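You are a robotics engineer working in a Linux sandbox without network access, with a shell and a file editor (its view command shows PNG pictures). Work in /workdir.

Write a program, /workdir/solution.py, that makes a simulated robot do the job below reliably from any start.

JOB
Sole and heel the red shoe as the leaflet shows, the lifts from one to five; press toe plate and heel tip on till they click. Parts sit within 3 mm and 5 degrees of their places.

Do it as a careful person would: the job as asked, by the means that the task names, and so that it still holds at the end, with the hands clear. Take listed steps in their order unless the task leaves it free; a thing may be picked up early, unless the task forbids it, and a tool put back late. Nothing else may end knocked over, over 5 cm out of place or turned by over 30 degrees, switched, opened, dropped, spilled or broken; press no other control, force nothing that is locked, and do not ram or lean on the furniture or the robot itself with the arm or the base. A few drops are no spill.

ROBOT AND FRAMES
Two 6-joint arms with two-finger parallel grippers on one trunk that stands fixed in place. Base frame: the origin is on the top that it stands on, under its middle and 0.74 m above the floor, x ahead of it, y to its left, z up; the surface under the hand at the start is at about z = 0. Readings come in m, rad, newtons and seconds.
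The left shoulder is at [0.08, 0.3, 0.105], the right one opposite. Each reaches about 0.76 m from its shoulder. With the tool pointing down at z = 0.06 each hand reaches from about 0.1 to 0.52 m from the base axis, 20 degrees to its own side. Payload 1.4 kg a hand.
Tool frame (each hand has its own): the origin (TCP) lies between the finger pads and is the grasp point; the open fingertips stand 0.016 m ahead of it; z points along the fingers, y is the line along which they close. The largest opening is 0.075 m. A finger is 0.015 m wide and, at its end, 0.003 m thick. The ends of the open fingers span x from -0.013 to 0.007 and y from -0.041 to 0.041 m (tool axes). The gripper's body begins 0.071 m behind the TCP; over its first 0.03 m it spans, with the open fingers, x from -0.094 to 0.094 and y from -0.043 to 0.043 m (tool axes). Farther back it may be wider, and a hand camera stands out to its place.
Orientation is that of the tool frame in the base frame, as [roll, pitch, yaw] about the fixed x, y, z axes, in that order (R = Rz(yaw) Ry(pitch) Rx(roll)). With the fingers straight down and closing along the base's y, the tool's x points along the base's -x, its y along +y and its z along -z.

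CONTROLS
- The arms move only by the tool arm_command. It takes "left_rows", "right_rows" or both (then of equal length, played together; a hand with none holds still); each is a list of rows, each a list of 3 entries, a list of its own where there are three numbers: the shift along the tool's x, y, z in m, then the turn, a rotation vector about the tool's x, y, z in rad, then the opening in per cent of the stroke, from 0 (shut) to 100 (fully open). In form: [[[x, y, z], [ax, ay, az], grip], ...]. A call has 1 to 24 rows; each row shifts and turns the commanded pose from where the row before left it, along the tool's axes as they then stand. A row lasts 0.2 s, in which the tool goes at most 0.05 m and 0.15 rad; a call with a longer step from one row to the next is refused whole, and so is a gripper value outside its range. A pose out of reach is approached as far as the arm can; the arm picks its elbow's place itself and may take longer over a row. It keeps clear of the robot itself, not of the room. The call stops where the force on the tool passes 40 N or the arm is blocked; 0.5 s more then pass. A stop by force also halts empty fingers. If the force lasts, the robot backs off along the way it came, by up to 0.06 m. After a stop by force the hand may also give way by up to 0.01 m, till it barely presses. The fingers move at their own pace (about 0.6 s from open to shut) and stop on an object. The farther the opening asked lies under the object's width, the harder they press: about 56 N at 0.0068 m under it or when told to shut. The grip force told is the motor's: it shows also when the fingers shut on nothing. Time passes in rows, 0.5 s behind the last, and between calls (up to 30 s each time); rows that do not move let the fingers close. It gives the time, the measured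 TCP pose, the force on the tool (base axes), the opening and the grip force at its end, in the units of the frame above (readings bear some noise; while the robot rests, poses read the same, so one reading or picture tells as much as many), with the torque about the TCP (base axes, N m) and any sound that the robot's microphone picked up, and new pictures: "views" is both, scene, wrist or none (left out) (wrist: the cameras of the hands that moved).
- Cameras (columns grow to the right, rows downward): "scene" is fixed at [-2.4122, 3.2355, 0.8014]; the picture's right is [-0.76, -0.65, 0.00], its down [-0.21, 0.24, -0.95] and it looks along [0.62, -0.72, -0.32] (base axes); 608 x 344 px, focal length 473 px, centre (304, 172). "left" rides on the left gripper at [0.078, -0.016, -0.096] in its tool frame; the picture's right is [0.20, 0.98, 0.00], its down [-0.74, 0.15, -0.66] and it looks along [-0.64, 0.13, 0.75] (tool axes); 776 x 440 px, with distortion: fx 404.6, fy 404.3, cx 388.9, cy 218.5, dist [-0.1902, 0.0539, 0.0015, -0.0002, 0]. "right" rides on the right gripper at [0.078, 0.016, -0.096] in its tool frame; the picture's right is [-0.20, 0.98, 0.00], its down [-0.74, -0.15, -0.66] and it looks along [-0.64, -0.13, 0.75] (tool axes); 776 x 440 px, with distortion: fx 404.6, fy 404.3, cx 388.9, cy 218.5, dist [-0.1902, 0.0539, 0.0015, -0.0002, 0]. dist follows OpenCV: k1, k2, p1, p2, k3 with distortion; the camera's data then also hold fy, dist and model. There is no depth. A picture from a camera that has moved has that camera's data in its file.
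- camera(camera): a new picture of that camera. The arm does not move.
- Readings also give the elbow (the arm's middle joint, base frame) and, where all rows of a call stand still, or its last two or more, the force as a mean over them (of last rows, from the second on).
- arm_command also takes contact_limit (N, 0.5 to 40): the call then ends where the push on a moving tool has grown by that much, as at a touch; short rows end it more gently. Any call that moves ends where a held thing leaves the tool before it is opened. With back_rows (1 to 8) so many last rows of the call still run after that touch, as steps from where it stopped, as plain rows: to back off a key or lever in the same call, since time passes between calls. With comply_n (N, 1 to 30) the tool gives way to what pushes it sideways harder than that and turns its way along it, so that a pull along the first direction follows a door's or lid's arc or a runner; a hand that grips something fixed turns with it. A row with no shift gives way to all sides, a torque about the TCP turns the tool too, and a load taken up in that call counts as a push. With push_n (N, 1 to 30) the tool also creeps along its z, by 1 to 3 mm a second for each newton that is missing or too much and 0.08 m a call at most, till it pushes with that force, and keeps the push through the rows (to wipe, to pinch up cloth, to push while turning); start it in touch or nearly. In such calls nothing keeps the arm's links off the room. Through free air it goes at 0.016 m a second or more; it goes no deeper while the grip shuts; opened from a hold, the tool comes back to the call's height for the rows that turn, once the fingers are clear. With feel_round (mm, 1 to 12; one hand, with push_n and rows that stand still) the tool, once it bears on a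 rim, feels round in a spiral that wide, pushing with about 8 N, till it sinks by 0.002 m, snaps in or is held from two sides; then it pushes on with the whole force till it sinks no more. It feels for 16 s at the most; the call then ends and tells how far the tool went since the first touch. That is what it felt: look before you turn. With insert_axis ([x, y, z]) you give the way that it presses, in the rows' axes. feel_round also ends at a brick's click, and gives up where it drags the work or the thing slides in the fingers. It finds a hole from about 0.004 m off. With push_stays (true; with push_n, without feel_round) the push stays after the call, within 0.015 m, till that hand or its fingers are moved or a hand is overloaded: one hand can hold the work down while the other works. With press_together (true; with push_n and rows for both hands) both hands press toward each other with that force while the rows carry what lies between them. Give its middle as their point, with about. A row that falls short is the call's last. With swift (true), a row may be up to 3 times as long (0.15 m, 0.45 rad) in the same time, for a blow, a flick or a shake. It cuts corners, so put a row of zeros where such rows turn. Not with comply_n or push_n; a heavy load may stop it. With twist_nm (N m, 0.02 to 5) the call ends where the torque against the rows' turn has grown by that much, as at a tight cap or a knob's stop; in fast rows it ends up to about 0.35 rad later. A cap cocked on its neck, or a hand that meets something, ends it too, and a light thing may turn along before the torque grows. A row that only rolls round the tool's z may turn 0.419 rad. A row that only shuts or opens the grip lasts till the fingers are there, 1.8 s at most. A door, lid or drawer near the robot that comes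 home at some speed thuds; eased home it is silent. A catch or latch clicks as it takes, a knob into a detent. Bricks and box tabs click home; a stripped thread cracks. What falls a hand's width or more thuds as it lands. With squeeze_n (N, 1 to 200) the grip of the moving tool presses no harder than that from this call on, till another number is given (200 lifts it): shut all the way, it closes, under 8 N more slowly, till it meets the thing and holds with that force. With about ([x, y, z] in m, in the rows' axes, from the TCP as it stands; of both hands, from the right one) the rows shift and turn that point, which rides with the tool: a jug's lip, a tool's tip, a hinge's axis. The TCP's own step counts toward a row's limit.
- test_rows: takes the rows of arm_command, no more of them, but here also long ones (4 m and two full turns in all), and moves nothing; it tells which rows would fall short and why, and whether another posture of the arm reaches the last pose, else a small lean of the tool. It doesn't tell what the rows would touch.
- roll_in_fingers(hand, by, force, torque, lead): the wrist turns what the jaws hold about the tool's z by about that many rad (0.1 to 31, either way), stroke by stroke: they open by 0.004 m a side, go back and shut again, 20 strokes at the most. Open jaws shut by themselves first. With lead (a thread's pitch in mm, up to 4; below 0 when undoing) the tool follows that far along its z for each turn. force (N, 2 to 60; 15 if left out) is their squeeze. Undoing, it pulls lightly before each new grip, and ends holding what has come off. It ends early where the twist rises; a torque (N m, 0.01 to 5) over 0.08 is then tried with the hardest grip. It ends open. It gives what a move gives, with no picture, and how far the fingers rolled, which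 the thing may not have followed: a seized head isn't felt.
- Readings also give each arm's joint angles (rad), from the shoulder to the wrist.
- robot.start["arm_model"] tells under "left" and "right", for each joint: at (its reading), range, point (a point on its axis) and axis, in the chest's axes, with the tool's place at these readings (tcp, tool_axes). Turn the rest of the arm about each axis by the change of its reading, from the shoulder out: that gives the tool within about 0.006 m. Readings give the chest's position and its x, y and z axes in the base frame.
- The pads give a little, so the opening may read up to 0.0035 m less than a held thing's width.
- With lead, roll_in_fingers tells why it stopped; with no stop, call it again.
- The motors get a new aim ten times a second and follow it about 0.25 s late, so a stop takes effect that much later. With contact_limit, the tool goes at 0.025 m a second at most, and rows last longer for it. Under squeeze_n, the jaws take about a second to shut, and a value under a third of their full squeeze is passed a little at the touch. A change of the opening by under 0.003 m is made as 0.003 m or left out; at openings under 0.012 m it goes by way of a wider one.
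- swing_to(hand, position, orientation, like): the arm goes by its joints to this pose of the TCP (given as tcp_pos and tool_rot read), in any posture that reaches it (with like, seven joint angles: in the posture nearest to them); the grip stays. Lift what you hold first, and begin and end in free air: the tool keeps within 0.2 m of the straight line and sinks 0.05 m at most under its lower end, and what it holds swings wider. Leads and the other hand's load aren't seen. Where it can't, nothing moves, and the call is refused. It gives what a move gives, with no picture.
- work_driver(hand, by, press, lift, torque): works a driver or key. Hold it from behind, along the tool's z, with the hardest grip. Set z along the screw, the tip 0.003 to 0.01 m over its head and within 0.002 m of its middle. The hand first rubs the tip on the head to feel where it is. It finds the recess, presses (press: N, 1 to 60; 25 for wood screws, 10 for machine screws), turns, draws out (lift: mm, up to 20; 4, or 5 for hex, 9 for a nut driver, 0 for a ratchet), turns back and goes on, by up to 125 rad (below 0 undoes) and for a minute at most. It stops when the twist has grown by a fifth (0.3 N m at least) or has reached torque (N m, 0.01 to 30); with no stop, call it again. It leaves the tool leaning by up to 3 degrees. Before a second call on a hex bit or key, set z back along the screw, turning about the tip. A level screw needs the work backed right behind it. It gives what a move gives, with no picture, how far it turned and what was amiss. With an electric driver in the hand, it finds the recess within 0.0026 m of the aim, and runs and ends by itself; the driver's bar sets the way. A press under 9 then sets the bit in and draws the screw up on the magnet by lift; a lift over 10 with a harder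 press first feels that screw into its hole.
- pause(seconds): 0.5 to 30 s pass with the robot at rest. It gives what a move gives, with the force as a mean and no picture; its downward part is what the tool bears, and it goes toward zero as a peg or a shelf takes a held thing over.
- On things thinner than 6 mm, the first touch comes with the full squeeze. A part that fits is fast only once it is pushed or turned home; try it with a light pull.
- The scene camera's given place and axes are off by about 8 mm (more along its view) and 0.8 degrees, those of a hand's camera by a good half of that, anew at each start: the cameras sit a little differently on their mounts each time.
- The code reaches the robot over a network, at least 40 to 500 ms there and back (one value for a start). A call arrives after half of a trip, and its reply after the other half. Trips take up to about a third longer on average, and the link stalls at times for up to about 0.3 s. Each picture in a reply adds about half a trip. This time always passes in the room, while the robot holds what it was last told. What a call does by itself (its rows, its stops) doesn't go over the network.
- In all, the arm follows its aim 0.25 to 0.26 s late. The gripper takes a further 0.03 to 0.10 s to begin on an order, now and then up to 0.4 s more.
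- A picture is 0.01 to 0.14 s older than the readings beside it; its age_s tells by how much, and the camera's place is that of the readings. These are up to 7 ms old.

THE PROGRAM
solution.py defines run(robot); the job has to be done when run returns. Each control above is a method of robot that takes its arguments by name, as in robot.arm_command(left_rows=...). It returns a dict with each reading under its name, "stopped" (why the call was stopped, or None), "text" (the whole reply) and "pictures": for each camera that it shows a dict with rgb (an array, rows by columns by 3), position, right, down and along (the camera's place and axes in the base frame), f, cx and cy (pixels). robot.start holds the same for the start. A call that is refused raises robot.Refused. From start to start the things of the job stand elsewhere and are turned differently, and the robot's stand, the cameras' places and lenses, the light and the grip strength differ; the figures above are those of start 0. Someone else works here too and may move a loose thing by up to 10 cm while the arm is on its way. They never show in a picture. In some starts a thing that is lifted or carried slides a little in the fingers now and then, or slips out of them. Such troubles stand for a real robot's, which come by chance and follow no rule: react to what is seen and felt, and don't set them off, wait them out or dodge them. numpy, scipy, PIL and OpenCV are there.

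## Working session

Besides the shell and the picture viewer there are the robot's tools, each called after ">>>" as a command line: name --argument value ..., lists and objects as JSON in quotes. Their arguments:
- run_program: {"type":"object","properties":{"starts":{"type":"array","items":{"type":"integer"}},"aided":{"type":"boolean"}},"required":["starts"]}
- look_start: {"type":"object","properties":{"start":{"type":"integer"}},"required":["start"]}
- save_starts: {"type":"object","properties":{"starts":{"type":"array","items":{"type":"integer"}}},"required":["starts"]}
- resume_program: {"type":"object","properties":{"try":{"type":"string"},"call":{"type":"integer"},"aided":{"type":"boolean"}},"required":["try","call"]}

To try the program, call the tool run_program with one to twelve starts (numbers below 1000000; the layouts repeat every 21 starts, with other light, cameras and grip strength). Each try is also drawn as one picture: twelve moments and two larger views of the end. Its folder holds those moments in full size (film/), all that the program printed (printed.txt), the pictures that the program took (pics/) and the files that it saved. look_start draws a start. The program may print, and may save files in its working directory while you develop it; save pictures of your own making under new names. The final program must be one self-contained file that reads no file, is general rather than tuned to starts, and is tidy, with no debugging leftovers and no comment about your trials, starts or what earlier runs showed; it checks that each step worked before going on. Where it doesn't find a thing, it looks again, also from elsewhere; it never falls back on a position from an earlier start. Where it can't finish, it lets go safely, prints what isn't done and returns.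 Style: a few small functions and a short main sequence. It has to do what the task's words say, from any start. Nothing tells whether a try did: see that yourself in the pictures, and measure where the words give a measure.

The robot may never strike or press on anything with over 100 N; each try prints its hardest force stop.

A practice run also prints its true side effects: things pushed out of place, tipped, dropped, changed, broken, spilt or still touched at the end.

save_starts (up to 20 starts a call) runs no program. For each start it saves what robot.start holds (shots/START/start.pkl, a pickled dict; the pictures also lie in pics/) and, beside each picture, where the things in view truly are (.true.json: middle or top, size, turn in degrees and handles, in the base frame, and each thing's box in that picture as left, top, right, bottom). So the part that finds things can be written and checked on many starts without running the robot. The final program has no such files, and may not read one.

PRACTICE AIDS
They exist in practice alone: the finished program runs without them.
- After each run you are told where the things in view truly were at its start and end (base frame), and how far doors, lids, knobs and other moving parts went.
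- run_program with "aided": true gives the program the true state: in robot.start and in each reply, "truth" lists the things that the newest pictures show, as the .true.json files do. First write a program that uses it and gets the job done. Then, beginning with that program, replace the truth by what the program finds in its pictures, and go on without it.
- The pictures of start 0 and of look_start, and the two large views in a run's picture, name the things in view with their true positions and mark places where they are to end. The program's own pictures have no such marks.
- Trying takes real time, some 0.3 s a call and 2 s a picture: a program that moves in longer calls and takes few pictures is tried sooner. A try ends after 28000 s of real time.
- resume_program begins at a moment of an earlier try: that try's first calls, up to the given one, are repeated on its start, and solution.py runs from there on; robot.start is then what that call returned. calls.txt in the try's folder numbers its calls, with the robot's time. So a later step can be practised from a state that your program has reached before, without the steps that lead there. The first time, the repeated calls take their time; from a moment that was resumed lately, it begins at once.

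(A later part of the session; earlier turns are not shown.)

```bash
cd /workdir; cat src/c_vision.py; sed -n 80,140p runs/065_start157/log.txt | cut -c1-200; cat mont.py
```

```text
# ---------------------------------------------------------------- pictures

FOCAL, CENTRE, CANVAS = 404.6, np.array([480., 270.]), (960, 540)
LENS = np.array([[FOCAL, 0, CENTRE[0]], [0, FOCAL, CENTRE[1]], [0, 0, 1]])
LOOSE = spread(3, 3)
Fit = namedtuple("Fit", "pose support share info weakest")


def project(points):
    return FOCAL * points[..., :2] / np.maximum(points[..., 2:], 0.02) + CENTRE


def rates(T, points, normals):
    """By how many pixels the edge points of a shape at T move along their normals, for each small motion of it."""
    X = apply(T, points)
    pull = FOCAL / X[:, 2:] * np.c_[normals, -(normals * X[:, :2]).sum(1) / X[:, 2]] @ T[:3, :3]
    return np.c_[pull, np.cross(points, pull)]


def facing(T):
    """How squarely the top of a thing at T faces the camera, from -1 to 1."""
    return -unit(T[:3, 3]) @ T[:3, 2]


def pixels(image, uv):
    u, v = np.moveaxis(np.rint(uv).clip(0, np.array(CANVAS) - 1).astype(int), -1, 0)
    return image[v, u]


def suits(part, rgb):
    """How well colours suit a part, from 0 to 1."""
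    red, green, blue = np.moveaxis(np.log(rgb + 10), -1, 0)
    slack = (0.12, 0.2, 0.4) + 0.25 * np.r_[np.abs(part.colour[:2]) + part.black, 0]
    return 1 / (1 + norm((np.stack([red - green, blue - green, green], -1) - part.colour) / slack, axis=-1) ** 4 / 60)


def meet(eye, uv, height):
    """Where the rays of a camera through these pixels meet a level plane."""
    rays = np.c_[(uv - CENTRE) / FOCAL, np.ones(len(uv))] @ eye[:3, :3].T
    return eye[:3, 3] + rays * (height - eye[2, 3]) / np.minimum(rays[:, 2:], -0.01)


def distinct(moves, scores, apart, count):
    """The best moves, no two of them near each other."""
    moves, best = moves[np.argsort(-scores)[:20000]], []
    while len(moves) and len(best) < count:
        best.append(moves[0])
        moves = moves[(np.abs(moves - moves[0]) > apart).any(1)]
    return np.array(best)


def hidden(points, eye, planes, margin):
    """Which points the eye cannot see for a convex solid, given by its planes."""
    out = points @ planes[:, :3].T + planes[:, 3] - margin
    rate = (eye - points) @ planes[:, :3].T
    t = -out / np.where(np.abs(rate) < 1e-9, 1e-9, rate)
    enter = np.where(rate <= -1e-9, t, 0).max(1).clip(0)
    return enter < np.where(rate > -1e-9, t, 1).min(1).clip(None, 1)


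class View:
    """An undistorted hand camera picture with its colour gradients. Poses are in the camera's frame."""

    def __init__(self, picture):
        lens = np.array([[picture["f"], 0, picture["cx"]], [0, picture["fy"], picture["cy"]], [0, 0, 1]])
        maps = cv2.initUndistortRectifyMap(lens, np.array(picture["dist"], float), None, LENS, CANVAS, cv2.CV_32FC1)
        raw = picture["rgb"].astype(np.float32)
        self.rgb = cv2.remap(raw, *maps, cv2.INTER_CUBIC, borderMode=cv2.BORDER_REPLICATE).clip(0, 255)
        covered = cv2.remap(np.ones(raw.shape[:2], np.uint8), *maps, cv2.INTER_NEAREST)
        self.inside = cv2.erode(covered, np.ones((9, 9))) > 0
        smooth, light = cv2.GaussianBlur(self.rgb, (0, 0), 0.7), 32 * (cv2.GaussianBlur(self.rgb, (0, 0), 8) + 30)
        self.gx, self.gy = cv2.Scharr(smooth, -1, 1, 0) / light, cv2.Scharr(smooth, -1, 0, 1) / light
        self.blockers, self.maps = [], {}

    def unblocked(self, X, blockers):
        """Which points lie in the picture with nothing in front of them."""
        seen = pixels(self.inside, project(X)) & (X[:, 2] > 0.03)
        for shape, T in [*self.blockers, *blockers]:
            back = inv(T)
            for _, planes, _ in shape.solids:
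                seen[seen] = ~hidden(apply(back, X[seen]), back[:3, 3], planes, 0.7 * MM)
        return seen

    def edges(self, shape, T, blockers=()):
        """The shape's edge points in sight, and the normals of the edges in the picture."""
        eye = inv(T)[:3, 3]
        sight = unit(eye - shape.points)
        points = shape.points + shape.radii[:, None] * unit(np.cross(shape.tangents, sight))
        X = apply(T, points)
        seen = self.unblocked(X, blockers) & ((shape.walls * sight).sum(1) >= shape.slants)
        for owner, planes, _ in shape.solids:
            k = seen & (shape.owners != owner)
            seen[k] = ~hidden(points[k], eye, planes, 0.2 * MM)
        along = project(X + 1e-4 * shape.tangents @ T[:3, :3].T) - project(X)
        return points[seen], unit(along[seen] @ [[0, 1], [-1, 0]])

    def profile(self, uv, normals, reach):
        """At half-pixel steps along each normal: the strength of the nearest edge, its offset and its firmness."""
        steps = np.arange(-reach - 0.5, reach + 0.6, 0.5)
        grid = (uv[:, None] + steps[:, None] * normals[:, None]).astype(np.float32)
        gx, gy = (cv2.remap(g, grid, None, cv2.INTER_CUBIC) for g in (self.gx, self.gy))
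        nx, ny = normals.T[:, :, None, None]
        power = norm(gx * nx + gy * ny, axis=2)
        firm = (power - norm(gy * nx - gx * ny, axis=2)).clip(0)[:, 1:-1]
        a, b, c = power[:, :-2], power[:, 1:-1], power[:, 2:]
        peak = (b >= a) & (b > c) & (b > 0.3 * cv2.dilate(power, np.ones((1, 11)))[:, 1:-1])
        offsets = steps[1:-1] + (0.25 * (a - c) / np.minimum(a - 2 * b + c, -1e-9)).clip(-0.5, 0.5)
        return b, offsets, peak * firm ** 2 / (firm ** 2 + 0.03 ** 2)

    def measure(self, uv, normals, reach):
        """Offset and firmness of the best edge along each normal, nearer ones being preferred."""
        power, offsets, firm = self.profile(uv, normals, reach + 0.5)
        best = np.arange(len(uv)), (firm * power ** 0.3 * np.exp(-(offsets / reach) ** 2)).argmax(1)
        return offsets[best], firm[best]

    def refine(self, shape, T, sigma, blockers=(), prior=None, reaches=(2, 2)):
        """Pull the pose T onto the picture's edges, held softly to the prior pose."""
        prior, hold = T if prior is None else prior, np.diag(1 / sigma ** 2)
        for reach in reaches:
            points, normals = self.edges(shape, T, blockers)
            if len(points) < 15:
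                return Fit(T, 0, 0, np.zeros((6, 6)), 0)
            uv = project(apply(T, points))
            offsets, firm = self.measure(uv, normals, reach)
            target = (uv * normals).sum(1) + offsets
            for _ in range(3):
                miss, J = target - (project(apply(T, points)) * normals).sum(1), rates(T, points, normals)
                weight = 0.5 * firm / (1 + (miss / (0.3 * reach)) ** 2)
                info = J.T * weight @ J
                T = T @ exp(np.linalg.solve(info + hold, J.T @ (weight * miss) - hold @ log(inv(prior) @ T)))
        support = firm * np.exp(-(miss / 1.2) ** 2)
        flat = np.linalg.qr(J[:, [0, 1, 5]])[0]
        weakest = np.linalg.eigvalsh(flat.T * support @ flat)[0]
        return Fit(T, support.mean(), len(points) / min((shape.slants <= 0).sum(), 500), info, weakest)

    def lock(self, shape, T, doubt, blockers=()):
        """The likeliest pose of a shape that is expected at T with the covariance doubt."""
        rng, root = np.random.default_rng(0), np.linalg.cholesky(doubt)
        points, normals = self.edges(shape, T, blockers)
        if len(points) < 15:
            return T
        points, normals = points[::len(points) // 300 + 1], normals[::len(points) // 300 + 1]
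        J = (rates(T, points, normals) @ root).astype(np.float32)
        off = norm(J, axis=1).mean()
        if off > 7:
            return self.search(shape, T, rng.normal(size=(min(int(4 * off ** 2.5), 20000), 6)) @ root.T, blockers)[0].pose
        firm, moves = self.profile(project(apply(T, points)), normals, 25)[2], np.zeros((1, 6))
        for scatter, count in (1.3, 2500), (0.5, 30), (0.3, 30), (0.2, 30), (0.1, 30):
            moves = np.r_[moves, (moves[:, None] + scatter * rng.normal(size=(len(moves), count, 6))).reshape(-1, 6)]
            near = np.exp(-(np.subtract.outer(*[np.arange(101) / 2] * 2) / max(1.2, 0.3 * scatter * off)) ** 2)
            at = (2 * moves.astype(np.float32) @ J.T + 50.5).clip(0, 100).astype(np.int32)
            score = 60 * (firm @ near).clip(0, 1)[np.arange(len(J)), at].mean(1) - (moves ** 2).sum(1) / 2
            moves = moves[np.argsort(-score)[:30]]
        return T @ exp(root @ moves[0])

    def track(self, shape, T, doubt, blockers=()):
        """The fit, by this picture alone, of a shape that is expected at T with the covariance doubt."""
        return self.refine(shape, self.lock(shape, T, doubt, blockers), LOOSE, blockers)

    def beside(self, part):
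        """A black part shows only its outline: for that, the view with just the edges that border on black."""
        view = copy(self)
        if part.black:
            near = cv2.dilate(suits(part, cv2.blur(self.rgb, (3, 3))), np.ones((7, 7)))[..., None] > 0.7
            view.gx, view.gy, view.maps = self.gx * near, self.gy * near, {}
        return view

    def check(self, part, T, tight, wide):
        """The fit of a part that ought to be at T, and whether it plainly is elsewhere."""
        shape, lead = part.shape, 0.14 if part.black else 0.08
        near, far = (self.refine(shape, self.lock(shape, T, np.diag(sigma ** 2)), sigma, prior=T) for sigma in (tight, wide))
        points, normals = self.edges(shape, far.pose)
        apart = ((project(apply(far.pose, points)) - project(apply(near.pose, points))) * normals).sum(1)
        return (far, True) if far.support > near.support + lead and np.mean(apart ** 2) > 1 else (near, False)

    def response(self, blur):
        """For eight directions, how near each pixel is to an edge across that direction."""
        if not self.maps:
            self.maps[0] = []
            xx, xy, yy = ((a * b) @ np.ones(3, np.float32) for a, b in
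                          [(self.gx, self.gx), (self.gx, self.gy), (self.gy, self.gy)])
            for angle in np.arange(8) * np.pi / 8:
                c, s = float(np.cos(angle)), float(np.sin(angle))
                across = (c * c * xx + 2 * c * s * xy + s * s * yy).clip(0)
                firm = (np.sqrt(across) - 1.5 * np.sqrt((xx + yy - across).clip(0))).clip(0)
                self.maps[0].append(cv2.blur(firm ** 2 / (firm ** 2 + 0.03 ** 2), (3, 3)) * self.inside)
        if blur not in self.maps:
            near = [cv2.GaussianBlur(cv2.dilate(firm, np.ones((blur, blur))), (0, 0), blur / 2) for firm in self.maps[0]]
            clutter = cv2.blur(sum(near) / 8, (21, 21))
            self.maps[blur] = np.stack([firm - clutter for firm in near], -1)
        return self.maps[blur]

    def free(self, blockers):
        """Mask of the picture outside the blockers."""
        mask = self.inside.astype(np.uint8)
        for shape, T in [*self.blockers, *blockers]:
            for _, _, corners in shape.solids:
                outline = cv2.convexHull(project(apply(T, corners)).clip(-3000, 3000).astype(np.int32))
                cv2.fillConvexPoly(mask, outline, 0)
        return cv2.erode(mask, np.ones((7, 7))) > 0

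    def scores(self, shape, T, moves, blur, free, plate, count=60):
        """How well the shape's outline lies on edges, for many moves away from the pose T. A plate must show its face."""
        if len(moves) > 4000:
            return np.concatenate([self.scores(shape, T, some, blur, free, plate, count) for some in np.array_split(moves, 4)])
        always = np.flatnonzero((shape.slants <= 0) & (shape.radii == 0))
        k = always[np.linspace(0, len(always) - 1, count).astype(int)]
        R, places = (T[:3, :3] @ Rotation.from_rotvec(moves[:, 3:]).as_matrix()).astype(np.float32), apply(T, moves[:, :3])
        X, D = ((R.reshape(-1, 3) @ v[k].T.astype(np.float32)).reshape(-1, 3, count) for v in (shape.points, shape.tangents))
        X += places.astype(np.float32)[:, :, None]
        x, y = (X[:, i] / np.maximum(X[:, 2], 0.02) for i in (0, 1))
        way = np.rint(np.arctan2(D[:, 0] - x * D[:, 2], y * D[:, 2] - D[:, 1]) * (8 / np.pi)).astype(np.int32) & 7
        u, v = ((FOCAL * w + size / 2 + 0.5).clip(0, size - 1).astype(np.int32) for w, size in zip((x, y), CANVAS))
        at = v * CANVAS[0] + u
        seen = free.ravel()[at]
        score = (self.response(blur).ravel()[at * 8 + way] * seen).sum(1) / (0.6 * seen.sum(1) + 0.4 * count)
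        return score * np.interp(-(unit(places) * R[:, :, 2]).sum(1), (0.25, 0.5, 1), (0, 0.8, 1)) if plate else score

    def search(self, shape, T, moves, blockers=(), sigma=LOOSE, keep=3, plate=False):
        """Fits of the shape, the best first, starting from many moves away from the pose T."""
        rng, free, scatter = np.random.default_rng(0), self.free(blockers), moves.std(0) + 1e-6
        centre, size = moves.mean(0), np.ptp(shape.points, axis=0).max()
        pixel = np.median(norm(apply(T, moves[:, :3]), axis=1)) / FOCAL * np.r_[1, 1, 1, [2 / size] * 3]
        moves = distinct(moves, self.scores(shape, T, moves, 9, free, plate, 36), 14 * pixel, 20 * keep)
        for blur in (9, 5, 5, 3, 3):
            near = moves[:, None] + rng.normal(size=(len(moves), 30, 6)) * 0.6 * np.minimum(blur * pixel, scatter)
            near[:, 0] = moves
            score = self.scores(shape, T, near.reshape(-1, 6), blur, free, plate).reshape(len(moves), -1)
            moves, score = near[np.arange(len(moves)), score.argmax(1)], score.max(1)
        fits = [self.refine(shape, T @ exp(move), sigma, blockers, T @ exp(np.where(scatter > sigma, move, centre)),
                            (6, 4, 3, 2, 2))
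                for move in distinct(moves, score, np.maximum(5 * pixel, scatter / 5), keep)]
        return sorted(fits, key=lambda fit: -fit.support * min(fit.share, 0.6))

    def patches(self, part, blockers):
        """Pixels all over the patches that have the part's colour."""
        small = cv2.resize(self.rgb, None, fx=1 / 3, fy=1 / 3, interpolation=cv2.INTER_AREA)
        likely = cv2.dilate(cv2.erode((suits(part, small) > 0.7).astype(np.uint8), np.ones((2, 2))), np.ones((5, 5)))
        return 6 * np.argwhere(likely[::2, ::2] & self.free(blockers)[::6, ::6])[:, ::-1]

    def colour(self, part, T, blockers=()):
        """The colour of the part's face at T."""
        X = apply(T, np.r_[part.face, 0.9 * part.face + 0.1 * np.roll(part.face, len(part.face) // 2, 0)])
        X = X[self.unblocked(X, blockers)]
        return np.median(pixels(self.rgb, project(X)), axis=0) if len(X) > 3 else np.array([0., 255, 0])

    def markings(self, part, T):
        """How much the face at T speaks for this side of a heel part: the top has a figure or ribs between the holes."""
        if part.board is not HEEL_BOARD:
            return 0
        x, y = np.meshgrid(np.linspace(4.5, 19.5, 31), np.linspace(-7, 7, 29))
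        X = apply(T, np.stack([x * MM - part.seat[0, 3], y * MM, np.full_like(x, part.thick)], -1))
        profile = np.log(cv2.remap(self.rgb, project(X).astype(np.float32), None, cv2.INTER_LINEAR).mean(2) + 5).mean(0)
        contrast = np.std(profile - np.polyval(np.polyfit(x[0], profile, 3), x[0]))
        return part.side * 0.2 * np.tanh(np.log(contrast / 0.06 + 1e-3))
[110 211s]   look l sole:0.71/0.7/0.6 toepl:0.84/0.8/1.2 loc [ 0.1  0.3 -0.1] F [ 0.3 -0.2  1.4] 
[110 211s] confirm cork filler
[112 226s]   look l shoe:0.61/0.5/0.2 sole:0.80/0.7/0.9 toepl:0.86/0.8/1.1 corkf:0.56/0.5/1.3 loc [ 0.   0.7 -0.1] F [0.  0.8 2.6] 
[114 228s]   look l sole:0.80/0.7/1.0 toepl:0.60/0.4/1.2 corkf:0.68/0.6/1.3 loc [-0.2 -0.  -0. ] F [-0.4  1.1  0.1] 
[114 228s]    confirm -> <<run_path>.Arm object at 0x7fdd3cb167b0>
[115 228s]   look l sole:0.80/0.7/1.0 toepl:0.60/0.4/1.2 corkf:0.70/0.6/1.3 loc [-0.2  0.  -0. ] F [-0.4  1.1  0.1] 
[115 228s] confirm cork filler 
[117 243s]   look l sole:0.77/0.6/1.1 toepl:0.79/0.6/1.1 corkf:0.62/0.5/1.3 loc [-0.1  0.1  0.2] F [-0.9 -0.4  0.9] 
[117 243s]    confirm -> <<run_path>.Arm object at 0x7fdd3cb167b0>
[117 243s]   FOUND cork filler 1 [220.7 306.9  21.    0.2  -0.1 -89.2] truth [0.223, 0.303, 0.022] 0
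[117 243s] choose_grip cork filler
[118 243s]   grip left tilt 5 [ 0.1 -0.   0.   0.   0.  90. ] (np.float64(0.062161747177262236), False) at [220.7 306.9  21.    0.2  -0.1 -89.2]
[118 243s] pick left cork filler  
[121 248s]   look l sole:0.54/0.4/0.6 toepl:0.76/0.6/0.9 loc [-0.  0.  0.] F [-2.1  0.4  0.3] 
>>>> The cork filler is not where it was.
[121 248s] recover
[124 252s] advance cork filler
[124 252s] seek cork filler
[126 253s]   look l shoe:0.69/0.6/0.4 sole:0.80/0.7/1.1 toepl:0.83/0.8/1.2 loc [-0.   0.4  0.1] F [1.8 1.9 1.6] 
[128 268s]   look l sole:0.73/0.6/1.0 toepl:0.60/0.4/1.3 loc [-0.1 -0.3  0.1] F [ 0.9 -0.8  1.7] 
[130 281s]   look l shoe:0.68/0.6/0.2 sole:0.78/0.7/0.9 toepl:0.79/0.7/1.1 loc [ 0.3 -0.2  0.3] F [-1.8  2.4 -1.4] 
[132 296s]   look l sole:0.79/0.8/1.1 toepl:0.75/0.6/0.8 loc [0.5 0.  0.2] F [0.8 0.8 2. ] 
[134 310s]   look l shoe:0.71/0.7/0.7 sole:0.76/0.7/1.3 toepl:0.69/0.6/0.5 loc [0.1 0.3 0.2] F [-1.2  0.  -0.5] 
[136 326s]   look l shoe:0.69/0.6/1.5 sole:0.84/0.8/1.0 loc [-0.2 -0.1 -0. ] F [2.  1.6 2.7] 
[138 339s]   look l sole:0.72/0.6/1.1 loc [-0.   0.  -0.2] F [-3.1 -1.4 -0.9] 
[140 356s]   look l sole:0.70/0.7/0.6 toepl:0.83/0.7/1.2 loc [-0.1 -0.  -0.2] F [ 0.8 -1.1  1.7] 
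[140 356s] confirm cork filler
[142 372s]   look l shoe:0.59/0.5/0.3 sole:0.77/0.7/0.9 toepl:0.88/0.8/1.1 corkf:0.55/0.5/1.3 loc [0.4 0.1 0. ] F [2.7 0.4 1.3] 
[144 374s]   look l sole:0.77/0.7/1.0 toepl:0.57/0.4/1.2 corkf:0.65/0.6/1.3 loc [-0.   0.4 -0.1] F [-0.5  0.8  0.7] 
[144 374s]    confirm -> <<run_path>.Arm object at 0x7fdd3cb167b0>
[145 374s]   look l sole:0.77/0.6/1.0 toepl:0.61/0.4/1.1 corkf:0.67/0.6/1.3 loc [-0.   0.2  0. ] F [-0.5  0.8  0.7] 
[145 374s] confirm cork filler 
[147 388s]   look l sole:0.77/0.6/1.1 toepl:0.78/0.6/1.0 corkf:0.67/0.6/1.3 loc [0.  0.3 0.1] F [2.3 0.  0.4] 
[147 388s]    confirm -> <<run_path>.Arm object at 0x7fdd3cb167b0>
[147 388s]   FOUND cork filler 1 [220.7 306.7  21.1   0.2  -0.2 -89.2] truth [0.223, 0.303, 0.022] 0
[147 388s] choose_grip cork filler
[148 388s]   grip left tilt 5 [ 0.1 -0.   0.   0.   0.  90. ] (np.float64(0.062161747177262236), False) at [220.7 306.7  21.1   0.2  -0.2 -89.2]
[148 388s] pick left cork filler  
[151 393s]   look l sole:0.54/0.4/0.7 toepl:0.76/0.7/0.9 loc [-0. -0.  0.] F [ 1.3 -0.6  1.4] 
>>>> The cork filler is not where it was.
[151 393s] recover
[154 397s] advance cork filler
[154 397s] seek cork filler
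[156 398s]   look l shoe:0.72/0.7/0.4 sole:0.78/0.7/1.1 toepl:0.83/0.8/1.2 loc [-0.   0.3  0.2] F [2.2 1.2 1.7] 
[158 412s]   look l sole:0.74/0.6/1.0 toepl:0.61/0.4/1.3 loc [-0.  0.  0.] F [ 0.2 -0.3  1.1] 
[160 425s]   look l sole:0.80/0.7/1.0 toepl:0.78/0.7/1.1 loc [0.1 0.  0.1] F [-1.7  1.  -1.2] 
[162 440s]   look l sole:0.78/0.8/1.1 toepl:0.77/0.6/0.8 loc [ 0.4 -0.2  0.2] F [1.8 0.2 1.5] 
[164 454s]   look l shoe:0.70/0.7/0.7 sole:0.78/0.7/1.3 toepl:0.76/0.6/0.5 loc [ 0.  -0.3  0.1] F [-3.5  0.2 -2. ] 
[166 469s]   look l shoe:0.69/0.6/1.5 sole:0.83/0.8/1.0 loc [-0.5 -0.4 -0.1] F [1.7 1.5 2.3] 
[168 482s]   look l sole:0.70/0.7/0.6 toepl:0.82/0.7/1.2 loc [-0.1 -0.  -0.1] F [-0.8  0.2  2.3] 
[168 482s] confirm cork filler
[170 498s]   look l shoe:0.59/0.6/0.2 sole:0.79/0.7/0.9 toepl:0.85/0.8/1.1 corkf:0.56/0.5/1.3 loc [-0.1  0.3 -0.2] F [0.4 0.9 1.3] 
[172 500s]   look l sole:0.77/0.7/1.0 toepl:0.63/0.4/1.2 corkf:0.68/0.6/1.3 loc [-0.2  0.  -0.1] F [ 0.2 -0.2  0.8] 
[172 500s]    confirm -> <<run_path>.Arm object at 0x7fdd3cb167b0>
[173 500s]   look l sole:0.78/0.7/1.0 toepl:0.58/0.3/1.1 corkf:0.64/0.5/1.3 loc [-0.1  0.   0. ] F [ 0.2 -0.2  0.8] 
[173 500s] confirm cork filler 
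[175 514s]   look l sole:0.76/0.6/1.1 toepl:0.73/0.6/1.1 corkf:0.66/0.6/1.3 loc [-0.1  0.1  0. ] F [2.2 0.4 1.2] 
[175 514s]    confirm -> <<run_path>.Arm object at 0x7fdd3cb167b0>
[175 514s]   FOUND cork filler 1 [220.6 307.   21.4   0.2  -0.1 -89.1] truth [0.223, 0.303, 0.022] 0
[175 514s] choose_grip cork filler
[176 514s]   grip left tilt 5 [ 0.1 -0.   0.   0.   0.  90. ] (np.float64(0.062161747177262236), False) at [220.6 307.   21.4   0.2  -0.1 -89.1]
import sys,glob,cv2,numpy as np
ims=[]
for a in sys.argv[1:]:
    run,ns=a.split(':')
    for n in ns.split(','):
        f=glob.glob(f'runs/{run}/pics/{int(n):03d}_*.png')[0]
        im=cv2.resize(cv2.imread(f),(388,220),interpolation=cv2.INTER_AREA); im=np.clip(255*(im/255.)**.8,0,255).astype(np.uint8)
        cv2.putText(im,run[-3:]+' '+f.split('/')[-1][:-4],(4,14),0,.5,(0,255,255),1,cv2.LINE_AA);ims.append(im)
ims+=[0*ims[0]]*(-len(ims)%4)
cv2.imwrite('tmp/m.png',np.vstack([np.hstack(ims[i:i+4]) for i in range(0,len(ims),4)]))
```

```bash
cd /workdir; cat src/z_dev.py | head -150; ls runs/065_start157/pics | sed -n 28,40p; ls runs/065_start157 | grep -c '^o'
```

```text
# ================================================================ development only
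import pickle as _pickle, time as _time, traceback as _tb
np.set_printoptions(precision=2, suppress=True, linewidth=220)
def _sh():
    x = _D.world.shoe.pose[0, 3]
    return level([min((.3414, .2914), key=lambda v: abs(v - x)), .2072, .1187], -90 * DEG)
_D = SimpleNamespace(n=0, log=[], truth={}, t0=_time.process_time(), save=True, rt=0, loud=False, inject=0, rng=None, moving=False, drops=0)
def _inject(kw):
    key = next(k for k in kw if k.endswith('_rows')); rows = kw[key]
    if _D.moving and rows[0][2] == 0 and _D.moving.held and _D.drops > 0 and _D.rng.random() < _D.inject:
        k = int(_D.rng.integers(1, len(rows) + 1)); z = [0, 0, 0]; _D.drops -= 1
        kw[key] = rows[:min(k, 20)] + [r[:2] + [100] for r in rows[min(k, 20):][:1]] + [[z, z, 100], [z, z, 0]]
        _say('INJECT', _D.moving.held.name, k, len(rows))
def _md(v): return np.r_[v[:3] / MM, v[3:] / DEG].round(1)
def _tpart(x):
    n = x['name']
    if n == 'heel lift': return LIFTS[int(np.argmin(np.abs(np.array([.05, .048, .046, .043, .041]) - x['size'][1])))]
    return {'cork filler': CORK, 'leather sole': SOLE, 'rubber heel tip': HEEL_TIP, 'shank': SHANK, 'toe plate': TOE_PLATE}.get(n)
def _say(*a):
    s = f"[{_D.n} {_D.rt:.0f}s] " + ' '.join(map(str, a))
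    with open('log.txt', 'a') as h: h.write(s + '\n')
    if _D.loud: print(s)
def print(*a, _p=print):
    _p(*a)
    if not _D.loud:
        with open('log.txt', 'a') as h: h.write('>>>> ' + ' '.join(map(str, a)) + '\n')
class _Robot:
    def __init__(s, r): s.r = r; s.start = r.start; s.Refused = r.Refused; _D.log.append(('start', {}, r.start))
    def __getattr__(s, name):
        def call(**kw):
            if name == 'arm_command' and _D.inject: _inject(kw)
            rep = getattr(s.r, name)(**kw); _D.n += 1; _D.rt = rep.get('time', _D.rt)
            keep = {k: v for k, v in rep.items() if k != 'pictures'}
            keep['pictures'] = {c: {k: v for k, v in p.items() if k != 'rgb'} for c, p in rep.get('pictures', {}).items()}
            _D.log.append((name, kw, keep))
            if rep.get('truth'): _D.truth = {_tpart(x): x for x in rep['truth'] if _tpart(x)}
            odd = [l for l in rep['text'].split('\n') if not l.startswith(('stopped in', 'time', 'left_', 'right_', 'chest', 'left joints', 'right joints', 'truth', 'stops so far', 'head pan')) and 'joints allow' not in l and 'hardest press' not in l]
            if name not in ('camera', 'test_rows') and (odd or rep['stopped']): _say('   !!', str(rep['stopped'])[:75], odd)
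            return rep
        return call
def _overlay(view, items, name):
    if not _D.save: return
    im = view.rgb.astype(np.uint8)[:, :, ::-1].copy()
    for shape, T, B in items:
        keep = view.blockers; view.blockers = [b for b in keep if b[0] is not shape]
        p, n = view.edges(shape, T, B); view.blockers = keep
        if not len(p): continue
        uv = project(apply(T, p)); d, f = view.measure(uv, n, 2)
        for u, dd, ff in zip(uv, d, f):
            cv2.circle(im, tuple(np.rint(u * 16).astype(int)), 10, (0, 255, 0) if ff * np.exp(-(dd / 1.2) ** 2) > .3 else (255, 0, 255), -1, cv2.LINE_AA, 4)
    cv2.imwrite(f'o{_D.n:03d}.jpg', im, [cv2.IMWRITE_JPEG_QUALITY, 88])
def _name(world, m): return 'shoe' if m is world.shoe else next((p.name.replace(' ', '')[:5] + '~' * (p.side < 0) for p, k in world.places.items() if k is m), '?')
_look, _held, _note = World.look, World.fit_held, World.note
def _look2(world, arm):
    _D.world = world; view, fits = _look(world, arm); eye = inv(arm.camera())
    items = [(m.shape, f.pose, []) for m, f in fits.items()] + ([(arm.held.shape, inv(arm.mount) @ arm.grasp, [])] if arm.held else [])
    _overlay(view, items, '')
    s = ' '.join(f"{_name(world, m)}:{f.support:.2f}/{f.weakest:.1f}/{f.share:.1f}" for m, f in fits.items())
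    extra = ''
    if arm.held:
        p = arm.held; e = log(inv(world.shoe.pose @ p.seat) @ arm.tool() @ arm.grasp)
        if norm(e[:3]) < .07 and p.side > 0:
            extra = f" seat {_md(e)}"
            if p in _D.truth: extra += f" T{_terr(p)}"
    _say('  look', arm.hand[0], s, 'loc', _md(log(arm.local))[:3], 'F', arm.force, extra)
    return view, fits
def _terr(p):
    _SH = _sh(); x = _D.truth[p]; P = apply(_SH @ p.seat, p.shape.points); m = (P.min(0) + P.max(0)) / 2; d = _SH[:3, :3].T @ (np.array(x['centre']) - m)
    return f"{(d / MM).round(1)} yaw {x['yaw'] + 90:.0f} tilt {x.get('tilt')}"
def _held2(world, view, arm):
    g = arm.grasp; p = arm.held
    try: _held(world, view, arm)
    except Missed:
        _overlay(view, [(p.shape, inv(arm.mount) @ g, [])], ''); _say('  held LOST width', arm.width); raise
    view.blockers.pop(); f = view.refine(p.shape, inv(arm.mount) @ arm.grasp, spread(.01, .01), reaches=(2,)); view.blockers.append((p.shape, f.pose))
    d = _md(log(inv(g) @ arm.grasp))
    if np.abs(d).max() > .25 or f.support < .6: _say(f'  held {f.support:.2f}/{f.share:.1f} moved', d, 'w', arm.width)
World.look, World.fit_held = _look2, _held2
class _P(_pickle.Pickler):
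    def persistent_id(s, o):
        if isinstance(o, _Robot): return ('robot', 0)
        if isinstance(o, Part): return ('part', (PARTS + [p.other for p in PARTS]).index(o))
        if isinstance(o, type) and globals().get(o.__name__) is o: return ('cls', o.__name__)
def _snap(world, f):
    with open(f, 'wb') as h: _P(h, 4).dump(world)
def _load(robot, data):
    import io
    class U(_pickle.Unpickler):
        def persistent_load(s, k): return robot if k[0] == 'robot' else (PARTS + [p.other for p in PARTS])[k[1]] if k[0] == 'part' else globals()[k[1]]
    w = U(io.BytesIO(data)).load()
    if not hasattr(w, 'stock'): w.stock = [p for p in w.loose if p in w.places]
    return w
def _trace(name, show=None):
    f = globals()[name]
    def g(world, *a, **k):
        if name in ('insert', 'pick', 'fit_part') and _D.save: _snap(world, f'state_{_D.n}_{name}.pkl')
        _say(name, *[getattr(x, 'name', getattr(x, 'hand', '')) + '~' * (getattr(x, 'side', 1) < 0) for x in a])
        r = f(world, *a, **k)
        if show: show(world, a, r)
        return r
    globals()[name] = g
def _ins(world, a, r):
    p = a[0]
    _say('  inspected', p.name, r, _md(log(inv(world.seat(p)) @ world.places[p].pose)), _terr(p) if p in _D.truth else '')
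for _n in 'calibrate fit_part seek pick set_down turn_over insert let_go recover rake'.split(): _trace(_n)
for _n in 'confirm thread lower sweep advance'.split(): _trace(_n, lambda w, a, r, n=_n: _say('  ', n, '->', r))
_trace('inspect', _ins)
_trace('choose_berth', lambda w, a, r: _say('  berth', _md(log(r @ a[0].grasp))))
_trace('choose_grip', lambda w, a, r: _say('  NO GRIP', _md(log(w.places[a[0]].pose))) if not r else _say('  grip', r[0].hand, 'tilt', round(180 - tilt(r[1].pose) / DEG), _md(log(r[1].hold)), r[2:], 'at', _md(log(w.places[a[0]].pose))))
_trace('choose_stroke', lambda w, a, r: _say('  stroke', r[0].hand, 'tilt', round(180 - tilt(r[1]) / DEG), r[1][:3, 3], r[2]))
_check = View.check
def _check2(view, part, T, tight, wide, *a):
    fit, moved = _check(view, part, T, tight, wide, *a); shape = part.shape
    _D.fit = fit
    if moved or not view.blockers[0][0] or fit.support < .6 or _D.insp: _say(f'    check {fit.support:.2f}/{fit.share:.1f}', moved, _md(log(inv(T) @ fit.pose)))
    if _D.insp: _overlay(view, [(shape, fit.pose, [])], '')
    return fit, moved
View.check = _check2
_D.insp = False
_inspect = inspect
def inspect(world, part):
    _D.insp = True
    try: return _inspect(world, part)
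    finally: _D.insp = False
_swing = Arm.swing
def _swing2(arm, *a, **k):
    _D.moving = arm
    try: return _swing(arm, *a, **k)
    finally: _D.moving = False
Arm.swing = _swing2
_seek = seek
def seek(world, part):
    r = _seek(world, part); x = _D.truth.get(part, {})
    _say('  FOUND', part.name, r.side, _md(log(world.places[r].pose)), 'truth', x.get('centre'), x.get('tilt'))
    return r
_run = run
def run(robot):
    try: _run(_Robot(robot))
    except Exception: _tb.print_exc(); print(_tb.format_exc())
    finally:
        print('cpu', round(_time.process_time() - _D.t0))
        if _D.save: _pickle.dump(_D.log, open('log.pkl', 'wb'))
028_right.png
031_right.json
031_right.png
035_right.json
035_right.png
037_right.json
037_right.png
040_right.json
040_right.png
044_left.json
044_left.png
046_left.json
046_left.png
235
```

```bash
cd /workdir; cat src/b_shape.py
```

```text
# ---------------------------------------------------------------- shapes

class Shape:
    """Edge points and convex solids of a thing. It is drawn in mm and kept in m."""

    def __init__(self):
        self.points, self.tangents, self.walls = np.zeros((3, 0, 3))
        self.radii, self.slants, self.owners, self.solids = np.zeros(0), np.zeros(0), np.zeros(0, int), []

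    def line(self, corners, wall=0, slant=0.2, radius=0., gap=2., owner=0):
        """Edges through the corners. With a wall (1: right, -1: left) they show only while it faces the eye by slant."""
        corners = np.array(corners, float) * MM
        for a, b in zip(corners, corners[1:]):
            n = max(1, round(norm(b - a) / MM / gap))
            self.points = np.r_[self.points, a + (np.arange(n)[:, None] + 0.5) / n * (b - a)]
            self.tangents = np.r_[self.tangents, [unit(b - a)] * n]
            self.walls = np.r_[self.walls, [wall * unit(np.cross(b - a, [0, 0, 1]))] * n]
            self.radii = np.r_[self.radii, [radius * MM] * n]
            self.slants = np.r_[self.slants, [slant * abs(wall)] * n]
            self.owners = np.r_[self.owners, [owner] * n]
        return self

    def ring(self, x, y, z, radius, owner=0):
        angles = np.linspace(0, 2 * np.pi, 13)
        return self.line([(x + radius * np.cos(a), y + radius * np.sin(a), z) for a in angles], gap=9, owner=owner)

    def solid(self, corners):
        corners = np.array(corners, float) * MM
        self.solids.append((0, np.unique(ConvexHull(corners).equations.round(5), axis=0), corners))
        return self

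    def add(self, other, T):
        """Take in another shape that stands at T."""
        first = 1 + self.owners.max(initial=-1)
        self.points = np.r_[self.points, apply(T, other.points)]
        self.tangents = np.r_[self.tangents, other.tangents @ T[:3, :3].T]
        self.walls = np.r_[self.walls, other.walls @ T[:3, :3].T]
        self.radii, self.slants = np.r_[self.radii, other.radii], np.r_[self.slants, other.slants]
        self.owners = np.r_[self.owners, other.owners + first]
        self.solids += [(owner + first, planes @ inv(T), apply(T, corners)) for owner, planes, corners in other.solids]
        return self

    def distances(self, points):
        """About how far each of the points is from the solids."""
        return np.min([(points @ planes[:, :3].T + planes[:, 3]).max(1) for _, planes, _ in self.solids], axis=0)


# The shoe's frame: the origin is the foot of the rear heel pin, x points to the toe, z up.
BENDS, SHOE_HEIGHT, BLOCK_HEIGHT, BOARD_HEIGHT = (42.1, 114), 118.7 * MM, 20 * MM, 8 * MM
HEEL_PINS, TOE_PINS = [(0, 0), (24, 0)], [(189.2, 4.6), (189.2, -16.5)]
WELT = [(-22.2, -0.6), (-21.8, -5.3), (-20.9, -10), (-15.7, -15), (-7.1, -18.8), (1.9, -21.3), (11.5, -23.4),
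        (23.7, -24.4), (38.4, -25), (62.4, -24.7), (74.8, -27.3), (102.1, -34.5), (121, -38.9), (136, -41.1),
        (148, -40.3), (161.9, -38.7), (174.2, -36.4), (187.9, -31.4), (197.3, -26.5), (202.9, -21.5), (205.7, -15.9),
        (206.5, -6.4), (205.6, 3.1), (202.5, 9.2), (195.9, 15.7), (184.6, 22.1), (173, 27.5), (160.6, 31.1),
        (148.5, 33.9), (135.7, 36.3), (120.5, 35.9), (104, 34.1), (89.5, 32.1), (62.5, 27.7), (38.2, 26.5),
        (23.7, 25.2), (11.5, 23.4), (1.9, 20.8), (-6.4, 17.9), (-14, 14.3), (-19, 10.4), (-21.3, 6.5)]
POCKET = [(128.8, -26.8), (131.8, -29.7), (145.8, -29.2), (160, -27.6), (170.8, -25.6), (179.4, -22.7), (181.4, -20.7),
          (181.4, 10.6), (180, 13.1), (171, 17.4), (160.4, 20.7), (146.4, 24), (134.8, 26.2), (131.1, 25.6),
          (128.9, 23.4)]
TOE = [(181.1, -32.2), (189.6, -28.7), (196.7, -24.8), (201.5, -20.5), (204.2, -15.5), (205, -6.2), (204.1, 2.8),
       (201.4, 8.2), (194.3, 14.9), (181.2, 22.3)]
HEEL = [(0.005, 0.06), (0.019, 0.274), (0.06, 0.421), (0.137, 0.568), (0.252, 0.708), (0.396, 0.838), (0.538, 0.937),
        (0.747, 0.984), (1, 1)]


def rise(x):
    """The height of the welt along the shoe."""
    return np.interp(x, BENDS, (0, 33.9))


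def draped(outline, height, side=1):
    """A closed outline laid over the welt at a height, with corners at its bends; upside down for side -1."""
    outline, corners = np.array(outline, float), []
    for a, b in zip(outline, np.roll(outline, -1, 0)):
        cuts = sorted((x - a[0]) / (b[0] - a[0]) for x in BENDS if (a[0] - x) * (b[0] - x) < 0)
        corners += [a + t * (b - a) for t in [0, *cuts]]
    corners = np.array(corners + corners[:1])
    return np.c_[corners, side * rise(corners[:, 0]) + height]


def sections(corners):
    """The corners of the heel, the waist and the forepart."""
    limits = (-np.inf, *BENDS, np.inf)
    parts = [corners[(corners[:, 0] > a - 1e-6) & (corners[:, 0] < b + 1e-6)] for a, b in zip(limits, limits[1:])]
    return [part for part in parts if len(part) > 2]


def strip(x0, x1, half, r):
    """The outline of a strip with rounded corners."""
    centres = [(x1 - r, half - r), (x0 + r, half - r), (x0 + r, r - half), (x1 - r, r - half)]
    return [(x + r * np.cos(a), y + r * np.sin(a)) for k, (x, y) in enumerate(centres)
            for a in (np.arange(4) * 30 + k * 90) * DEG]


def inset(outline, by):
    outline = np.array(outline)
    inward = unit(np.roll(outline, -1, 0) - outline) @ [[0, 1], [-1, 0]]
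    both = inward + np.roll(inward, 1, 0)
    return outline + by * both / (both * inward).sum(1, keepdims=True)


def footings(points):
    """The directions of the edges on which a flat thing with these points can stand."""
    ways = np.c_[np.cos(np.arange(360) * DEG), np.sin(np.arange(360) * DEG)]
    heights = ((points - points.mean(0)) @ ways.T).max(0)
    lowest = np.min([np.roll(heights, k) for k in range(-25, 26)], axis=0)
    return ways[(heights == lowest) & (heights < 2 * heights.min())]


def heel_outline(back, half):
    side = np.array(HEEL) * (38 - back, half) + (back, 0)
    return np.r_[side * (1, -1), side[::-1]]


def boxes(*spans):
    """A shape of boxes, each given by its spans along x, y and z."""
    shape = Shape()
    for span in spans:
        shape.solid(list(product(*span)))
    return shape


def shoe_shape():
    shape, welt = boxes(((-6, 120), (-43, 40), (-119, -108))), draped(WELT, 0)
    shape.line(welt).line(welt - (0, 0, 3.85), wall=1)
    for hollow in strip(15, 123.9, 8.8, 4.6), POCKET:
        shape.line(draped(hollow, 0)).line(draped(hollow, -3.8), wall=-1)
    for (pins, foot, top, radius), side in product([(HEEL_PINS, 4, 36, 1.95), (TOE_PINS, 37, 41, 1.45)], (1, -1)):
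        for x, y in pins:
            shape.line([(x, y, foot), (x, y, top)], radius=radius * side, owner=1)
    for x, y in product((3.9, 110.1), (-32.5, 29.5)):
        shape.ring(x, y, -106.8, 4.95, owner=2)
    for top in sections(welt - (0, 0, 1)):
        shape.solid(np.r_[top, np.c_[top[:, :2], np.interp(top[:, 0], (80, 150, 208), (-62, -15, 12))]])
    return shape.solid([(30 + 20 * np.cos(a), 20 * np.sin(a), z) for a, z in product(range(6), (-60, -103))])


PINS = boxes(((-2, 2), (-2, 2), (0, 39)), ((22, 26), (-2, 2), (0, 39)))
TRUNK = boxes(((-55, 55), (-55, 55), (0, 80)), ((-25, 25), (-25, 25), (0, 600)),
              *[((60 - x, 60 + x), (side - y, side + y), (0, z))
                for side in (-300, 300) for x, y, z in [(48, 45, 135), (38, 100, 15)]])
BACKDROP = Shape().solid([(x, y, z) for (x, z), y in product([(445, 0), (580, 270), (750, 0)], (-20, 900))])
SOLE_BOARD = boxes(((-130, 130), (-115, 115), (0, 8)), ((-100, -60), (43, 77), (0, 20)), ((34, 84), (39, 80), (0, 54)),
                   ((-103, -90), (-67, -33), (0, 20)), ((-7, -1), (-67, -33), (0, 54)), ((38, 64), (-63, -37), (0, 20)),
                   ((104, 118), (-64, -36), (0, 20)))
HEEL_BOARD = boxes(((-88, 88), (-125, 125), (0, 8)),
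                   *[((x - 17, x + 17), (y - 13, y + 13), (0, 20)) for x, y in product((-46, 46), (-85, 0, 85))])


def finger_shape(width):
    """The outlines of the fingers and the solids of the gripper, in the tool's frame."""
    shape, half = Shape(), width / MM / 2
    for side in 1, -1:
        def place(corners):
            return [(x, side * (y + half), z) for x, y, z in corners]
        shape.line(place([(7.2, 20.6, -42.4), (7.1, 7.62, -11), (7, 2.82, 16.05), (7, 0, 16.05), (-3.8, 0, 16),
                          (-16.9, 0.07, 1.8), (-50.8, 2.45, -35.2)]), gap=1.5)
        tip, waist, root = ([(x, y, z) for x, y in product((7, back), sides)] for back, sides, z in
                            [(-3.8, (0, 2.8), 16), (-28.6, (1, 7.6), -11), (-66, (2, 24), -50)])
        shape.solid(place(tip + waist)).solid(place(waist + root)).solid(place(product((7, -94), (2, 25), (-48, -62))))
        shape.solid(place(product((-5, 9), (-half - 25, 27), (-80, -64))))
    return shape.solid(list(product((-94, 7), (-45, 45), (-100, -71))))


@lru_cache
def hand_points(width):
    """Points all over the hand with its motor and camera, in the tool's frame, and the room that each one needs."""
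    body = boxes(((-94, 12), (-45, 45), (-100, -62)), ((-75, 28), (-28, 28), (-190, -100)),
                 ((60, 100), (-38, 38), (-130, -84)))
    solids = finger_shape(width).solids[:-1] + body.solids
    points = np.concatenate([np.linspace(a, b, 13) for _, _, corners in solids for a, b in combinations(corners, 2)])
    cells = (points / np.where(points[:, 2:] > 0, 0.002, 0.009)).round()
    points = points[np.unique(np.c_[cells, points[:, 2] > 0], axis=0, return_index=True)[1]]
    return points, np.interp(points[:, 2], (-0.05, 0.005), (0.005, 0.0015))


Grip = namedtuple("Grip", "pose hold width")


class Part:
    """A part of the kit. Its frame lies on its underside, at the first of its holds.

    floor: the height of the underside over the welt once it is seated.
    holds: places in the shoe's frame where it can be pinched, and whether across the shoe. It is set by the first.
    entry, rim: how far over its seat it meets its pins, and then a rim or further pins.
    colour: the logarithms of red over green, blue over green, and green.
    home: its board and its place on that.
    other: the same part lying the other way up. The side of the one on its face is -1.
    """

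    def __init__(self, name, outline, thick, floor, holes, holds, entry, rim, colour, home, clicks=False, other=None):
        self.name, self.colour, self.clicks, self.across = name, np.array(colour), clicks, holds[0][2]
        self.thick, self.floor, self.entry, self.rim = thick * MM, floor * MM, entry * MM, rim * MM
        self.side, self.black = -1 if other else 1, colour[2] < 3.3

        def underside(x, y):
            return np.array([x, y, self.side * rise(x) + floor]) * MM

        self.seat, self.spare = pose(underside(*holds[0][:2])), (1.8 if clicks else 1.3) * MM
        shape, top = Shape(), draped(outline, floor + thick, self.side)
        shape.line(top, wall=-1 if self.black else 0, slant=-0.2).line(top - (0, 0, thick), wall=1)
        for x, y in holes:
            shape.ring(x, y, underside(x, y)[2] / MM + thick, 2.15 if clicks else 2.5)
        for corners in sections(top):
            shape.solid(np.r_[corners, corners - (0, 0, thick)])
        self.shape = Shape().add(shape, inv(self.seat))
        self.face = apply(inv(self.seat), draped(inset(outline, 3), floor + thick, self.side) * MM)
        self.pins = np.array([underside(x, y) - self.seat[:3, 3] for x, y in holes]).reshape(-1, 3)
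        self.foot, self.radius = -self.shape.points[:, 2].min(), norm(self.shape.points, axis=1).max()
        heel, toe = top[:, 0].min(), top[:, 0].max()
        self.lying = self.resting(0, np.arctan((rise(toe) - rise(heel)) / (heel - BENDS[1] if other else toe - BENDS[0])))
        self.standing = [self.resting(-y * np.pi / 2, x * np.pi / 2) for x, y in footings(self.shape.points[:, :2])]
        self.board, self.home = home[0], pose((home[1] * MM, home[2] * MM, BLOCK_HEIGHT + self.foot))
        self.holds = [self.pinch(inv(self.seat) @ level(underside(x, y), np.pi if across else np.pi / 2))
                      for x, y, across in holds]
        self.other = other or Part(name, np.array(outline)[::-1] * (1, -1), thick, -floor - thick, [(x, -y) for x, y in holes],
                                   [(x, -y, across) for x, y, across in holds], entry, rim, colour, home, clicks, self)

    def resting(self, roll, pitch):
        """Its pose on the table when it is tipped by these angles."""
        T = pose(turn=(roll, pitch, 0))
        return up(-apply(T, self.shape.points)[:, 2].min()) @ T

    def overturned(self):
        """Where the frame of its other side lies."""
        return inv(self.seat) @ pose(turn=(np.pi, 0, 0)) @ self.other.seat

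    def pinch(self, frame):
        """Centre a frame between fingers that close along its y; give it with the width there."""
        points = apply(inv(frame), self.shape.points)
        sides = points[np.abs(points[:, 0]) < 5 * MM, 1]
        return frame @ pose((0, (sides.min() + sides.max()) / 2, 0)), np.ptp(sides)

    def pointed(self, hold):
        """Whether a hold is by sharp corners, which need a deep bite."""
        return self.name == "toe plate" and hold > 0

    def grip(self, lean, cant=0, hold=0, turn=0):
        """The tool's pose in the part's frame. As a rule the fingers' lower corners end just above the underside."""
        (frame, width), spare = self.holds[hold], -3 * MM if self.pointed(hold) else self.spare
        corner = np.array([np.interp(lean, (-0.25, 0.25), (-2, 5)), 0, 16]) * MM
        T = frame @ level((0, 0, 0), turn) @ pose(turn=(cant, 0, 0)) @ pointing(0, lean) @ pose(-corner)
        x, _, z = apply(self.seat @ T, np.array([(7, 0, 16), (-3.8, 0, 16)]) * MM).T
        over = z - self.side * rise(x / MM) * MM - self.floor
        return Grip(up(spare - over.min() - abs(np.tan(cant)) * width / 2) @ T, frame, width)

    def setting_grips(self):
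        """The grips in which it can be set, the best first."""
        return [self.grip((-lean if self.across else lean) * DEG) for lean in (15, 18, 21, 24, 28, 32, 12)]


def heel_part(name, back, half, thick, floor, holes, colour, home):
    holds = [((38 + back) / 2, 0, False), (30, 0, True), (17, 0, True)]
    return Part(name, heel_outline(back, half), thick, floor, holes, holds, 39.3 - floor, 2, colour, (HEEL_BOARD, *home),
                clicks=not holes)


SHANK = Part("shank", strip(16.1, 122.8, 8, 3.8), 3.45, -3.8, HEEL_PINS[1:], [(58, 0, True), (90, 0, True), (33, 0, True)],
             43.1, 3.8, (-0.03, 0.04, 4.95), (SOLE_BOARD, -65.3, -49.6))
CORK = Part("cork filler", inset(POCKET, 1.2), 3.65, -3.8, [], [(155, -3, False), (142, -2, True)],
            3.8, 3.8, (0.39, -0.56, 4.6), (SOLE_BOARD, 52.5, -49.3))
SOLE = Part("sole", inset(WELT, -0.5), 4.87, 0.15, HEEL_PINS + TOE_PINS, [(58, 1.2, True), (33, 0.6, True), (86, 0, True)],
            39.2, 8, (0.27, -0.4, 5.05), (SOLE_BOARD, -35, 63.4))
TOE_PLATE = Part("toe plate", TOE, 4.05, 5.15, TOE_PINS, [(193, -6, False), (182, -5, True)],
                 4, 0, (0.26, -1.4, 4.55), (SOLE_BOARD, 112.8, -49.6), clicks=True)
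LIFTS = [heel_part("lift 1", -23, 25, 5.9, 5.15, HEEL_PINS, (0.63, -0.56, 3.9), (42.3, 0)),
         heel_part("lift 2", -21.7, 23.8, 5.9, 11.15, HEEL_PINS, (0.1, -0.19, 5.26), (-49.3, -85.5)),
         heel_part("lift 3", -20.5, 22.6, 5.9, 17.2, HEEL_PINS, (1.24, -0.17, 3.75), (-49.6, 85)),
         heel_part("lift 4", -19.4, 21.65, 5.9, 23.2, HEEL_PINS, (0.32, -0.49, 4.88), (43.3, -85.3)),
         heel_part("lift 5", -18.1, 20.4, 5.9, 29.25, HEEL_PINS, (0.02, -0.02, 4.7), (-48.6, 0))]
HEEL_TIP = heel_part("heel tip", -17.1, 19.2, 6.35, 35.4, [], (0.06, 0.1, 2.95), (44, 85.2))
HEEL_PARTS = [*LIFTS, HEEL_TIP]
PARTS = [SHANK, CORK, SOLE, TOE_PLATE, *HEEL_PARTS]
```

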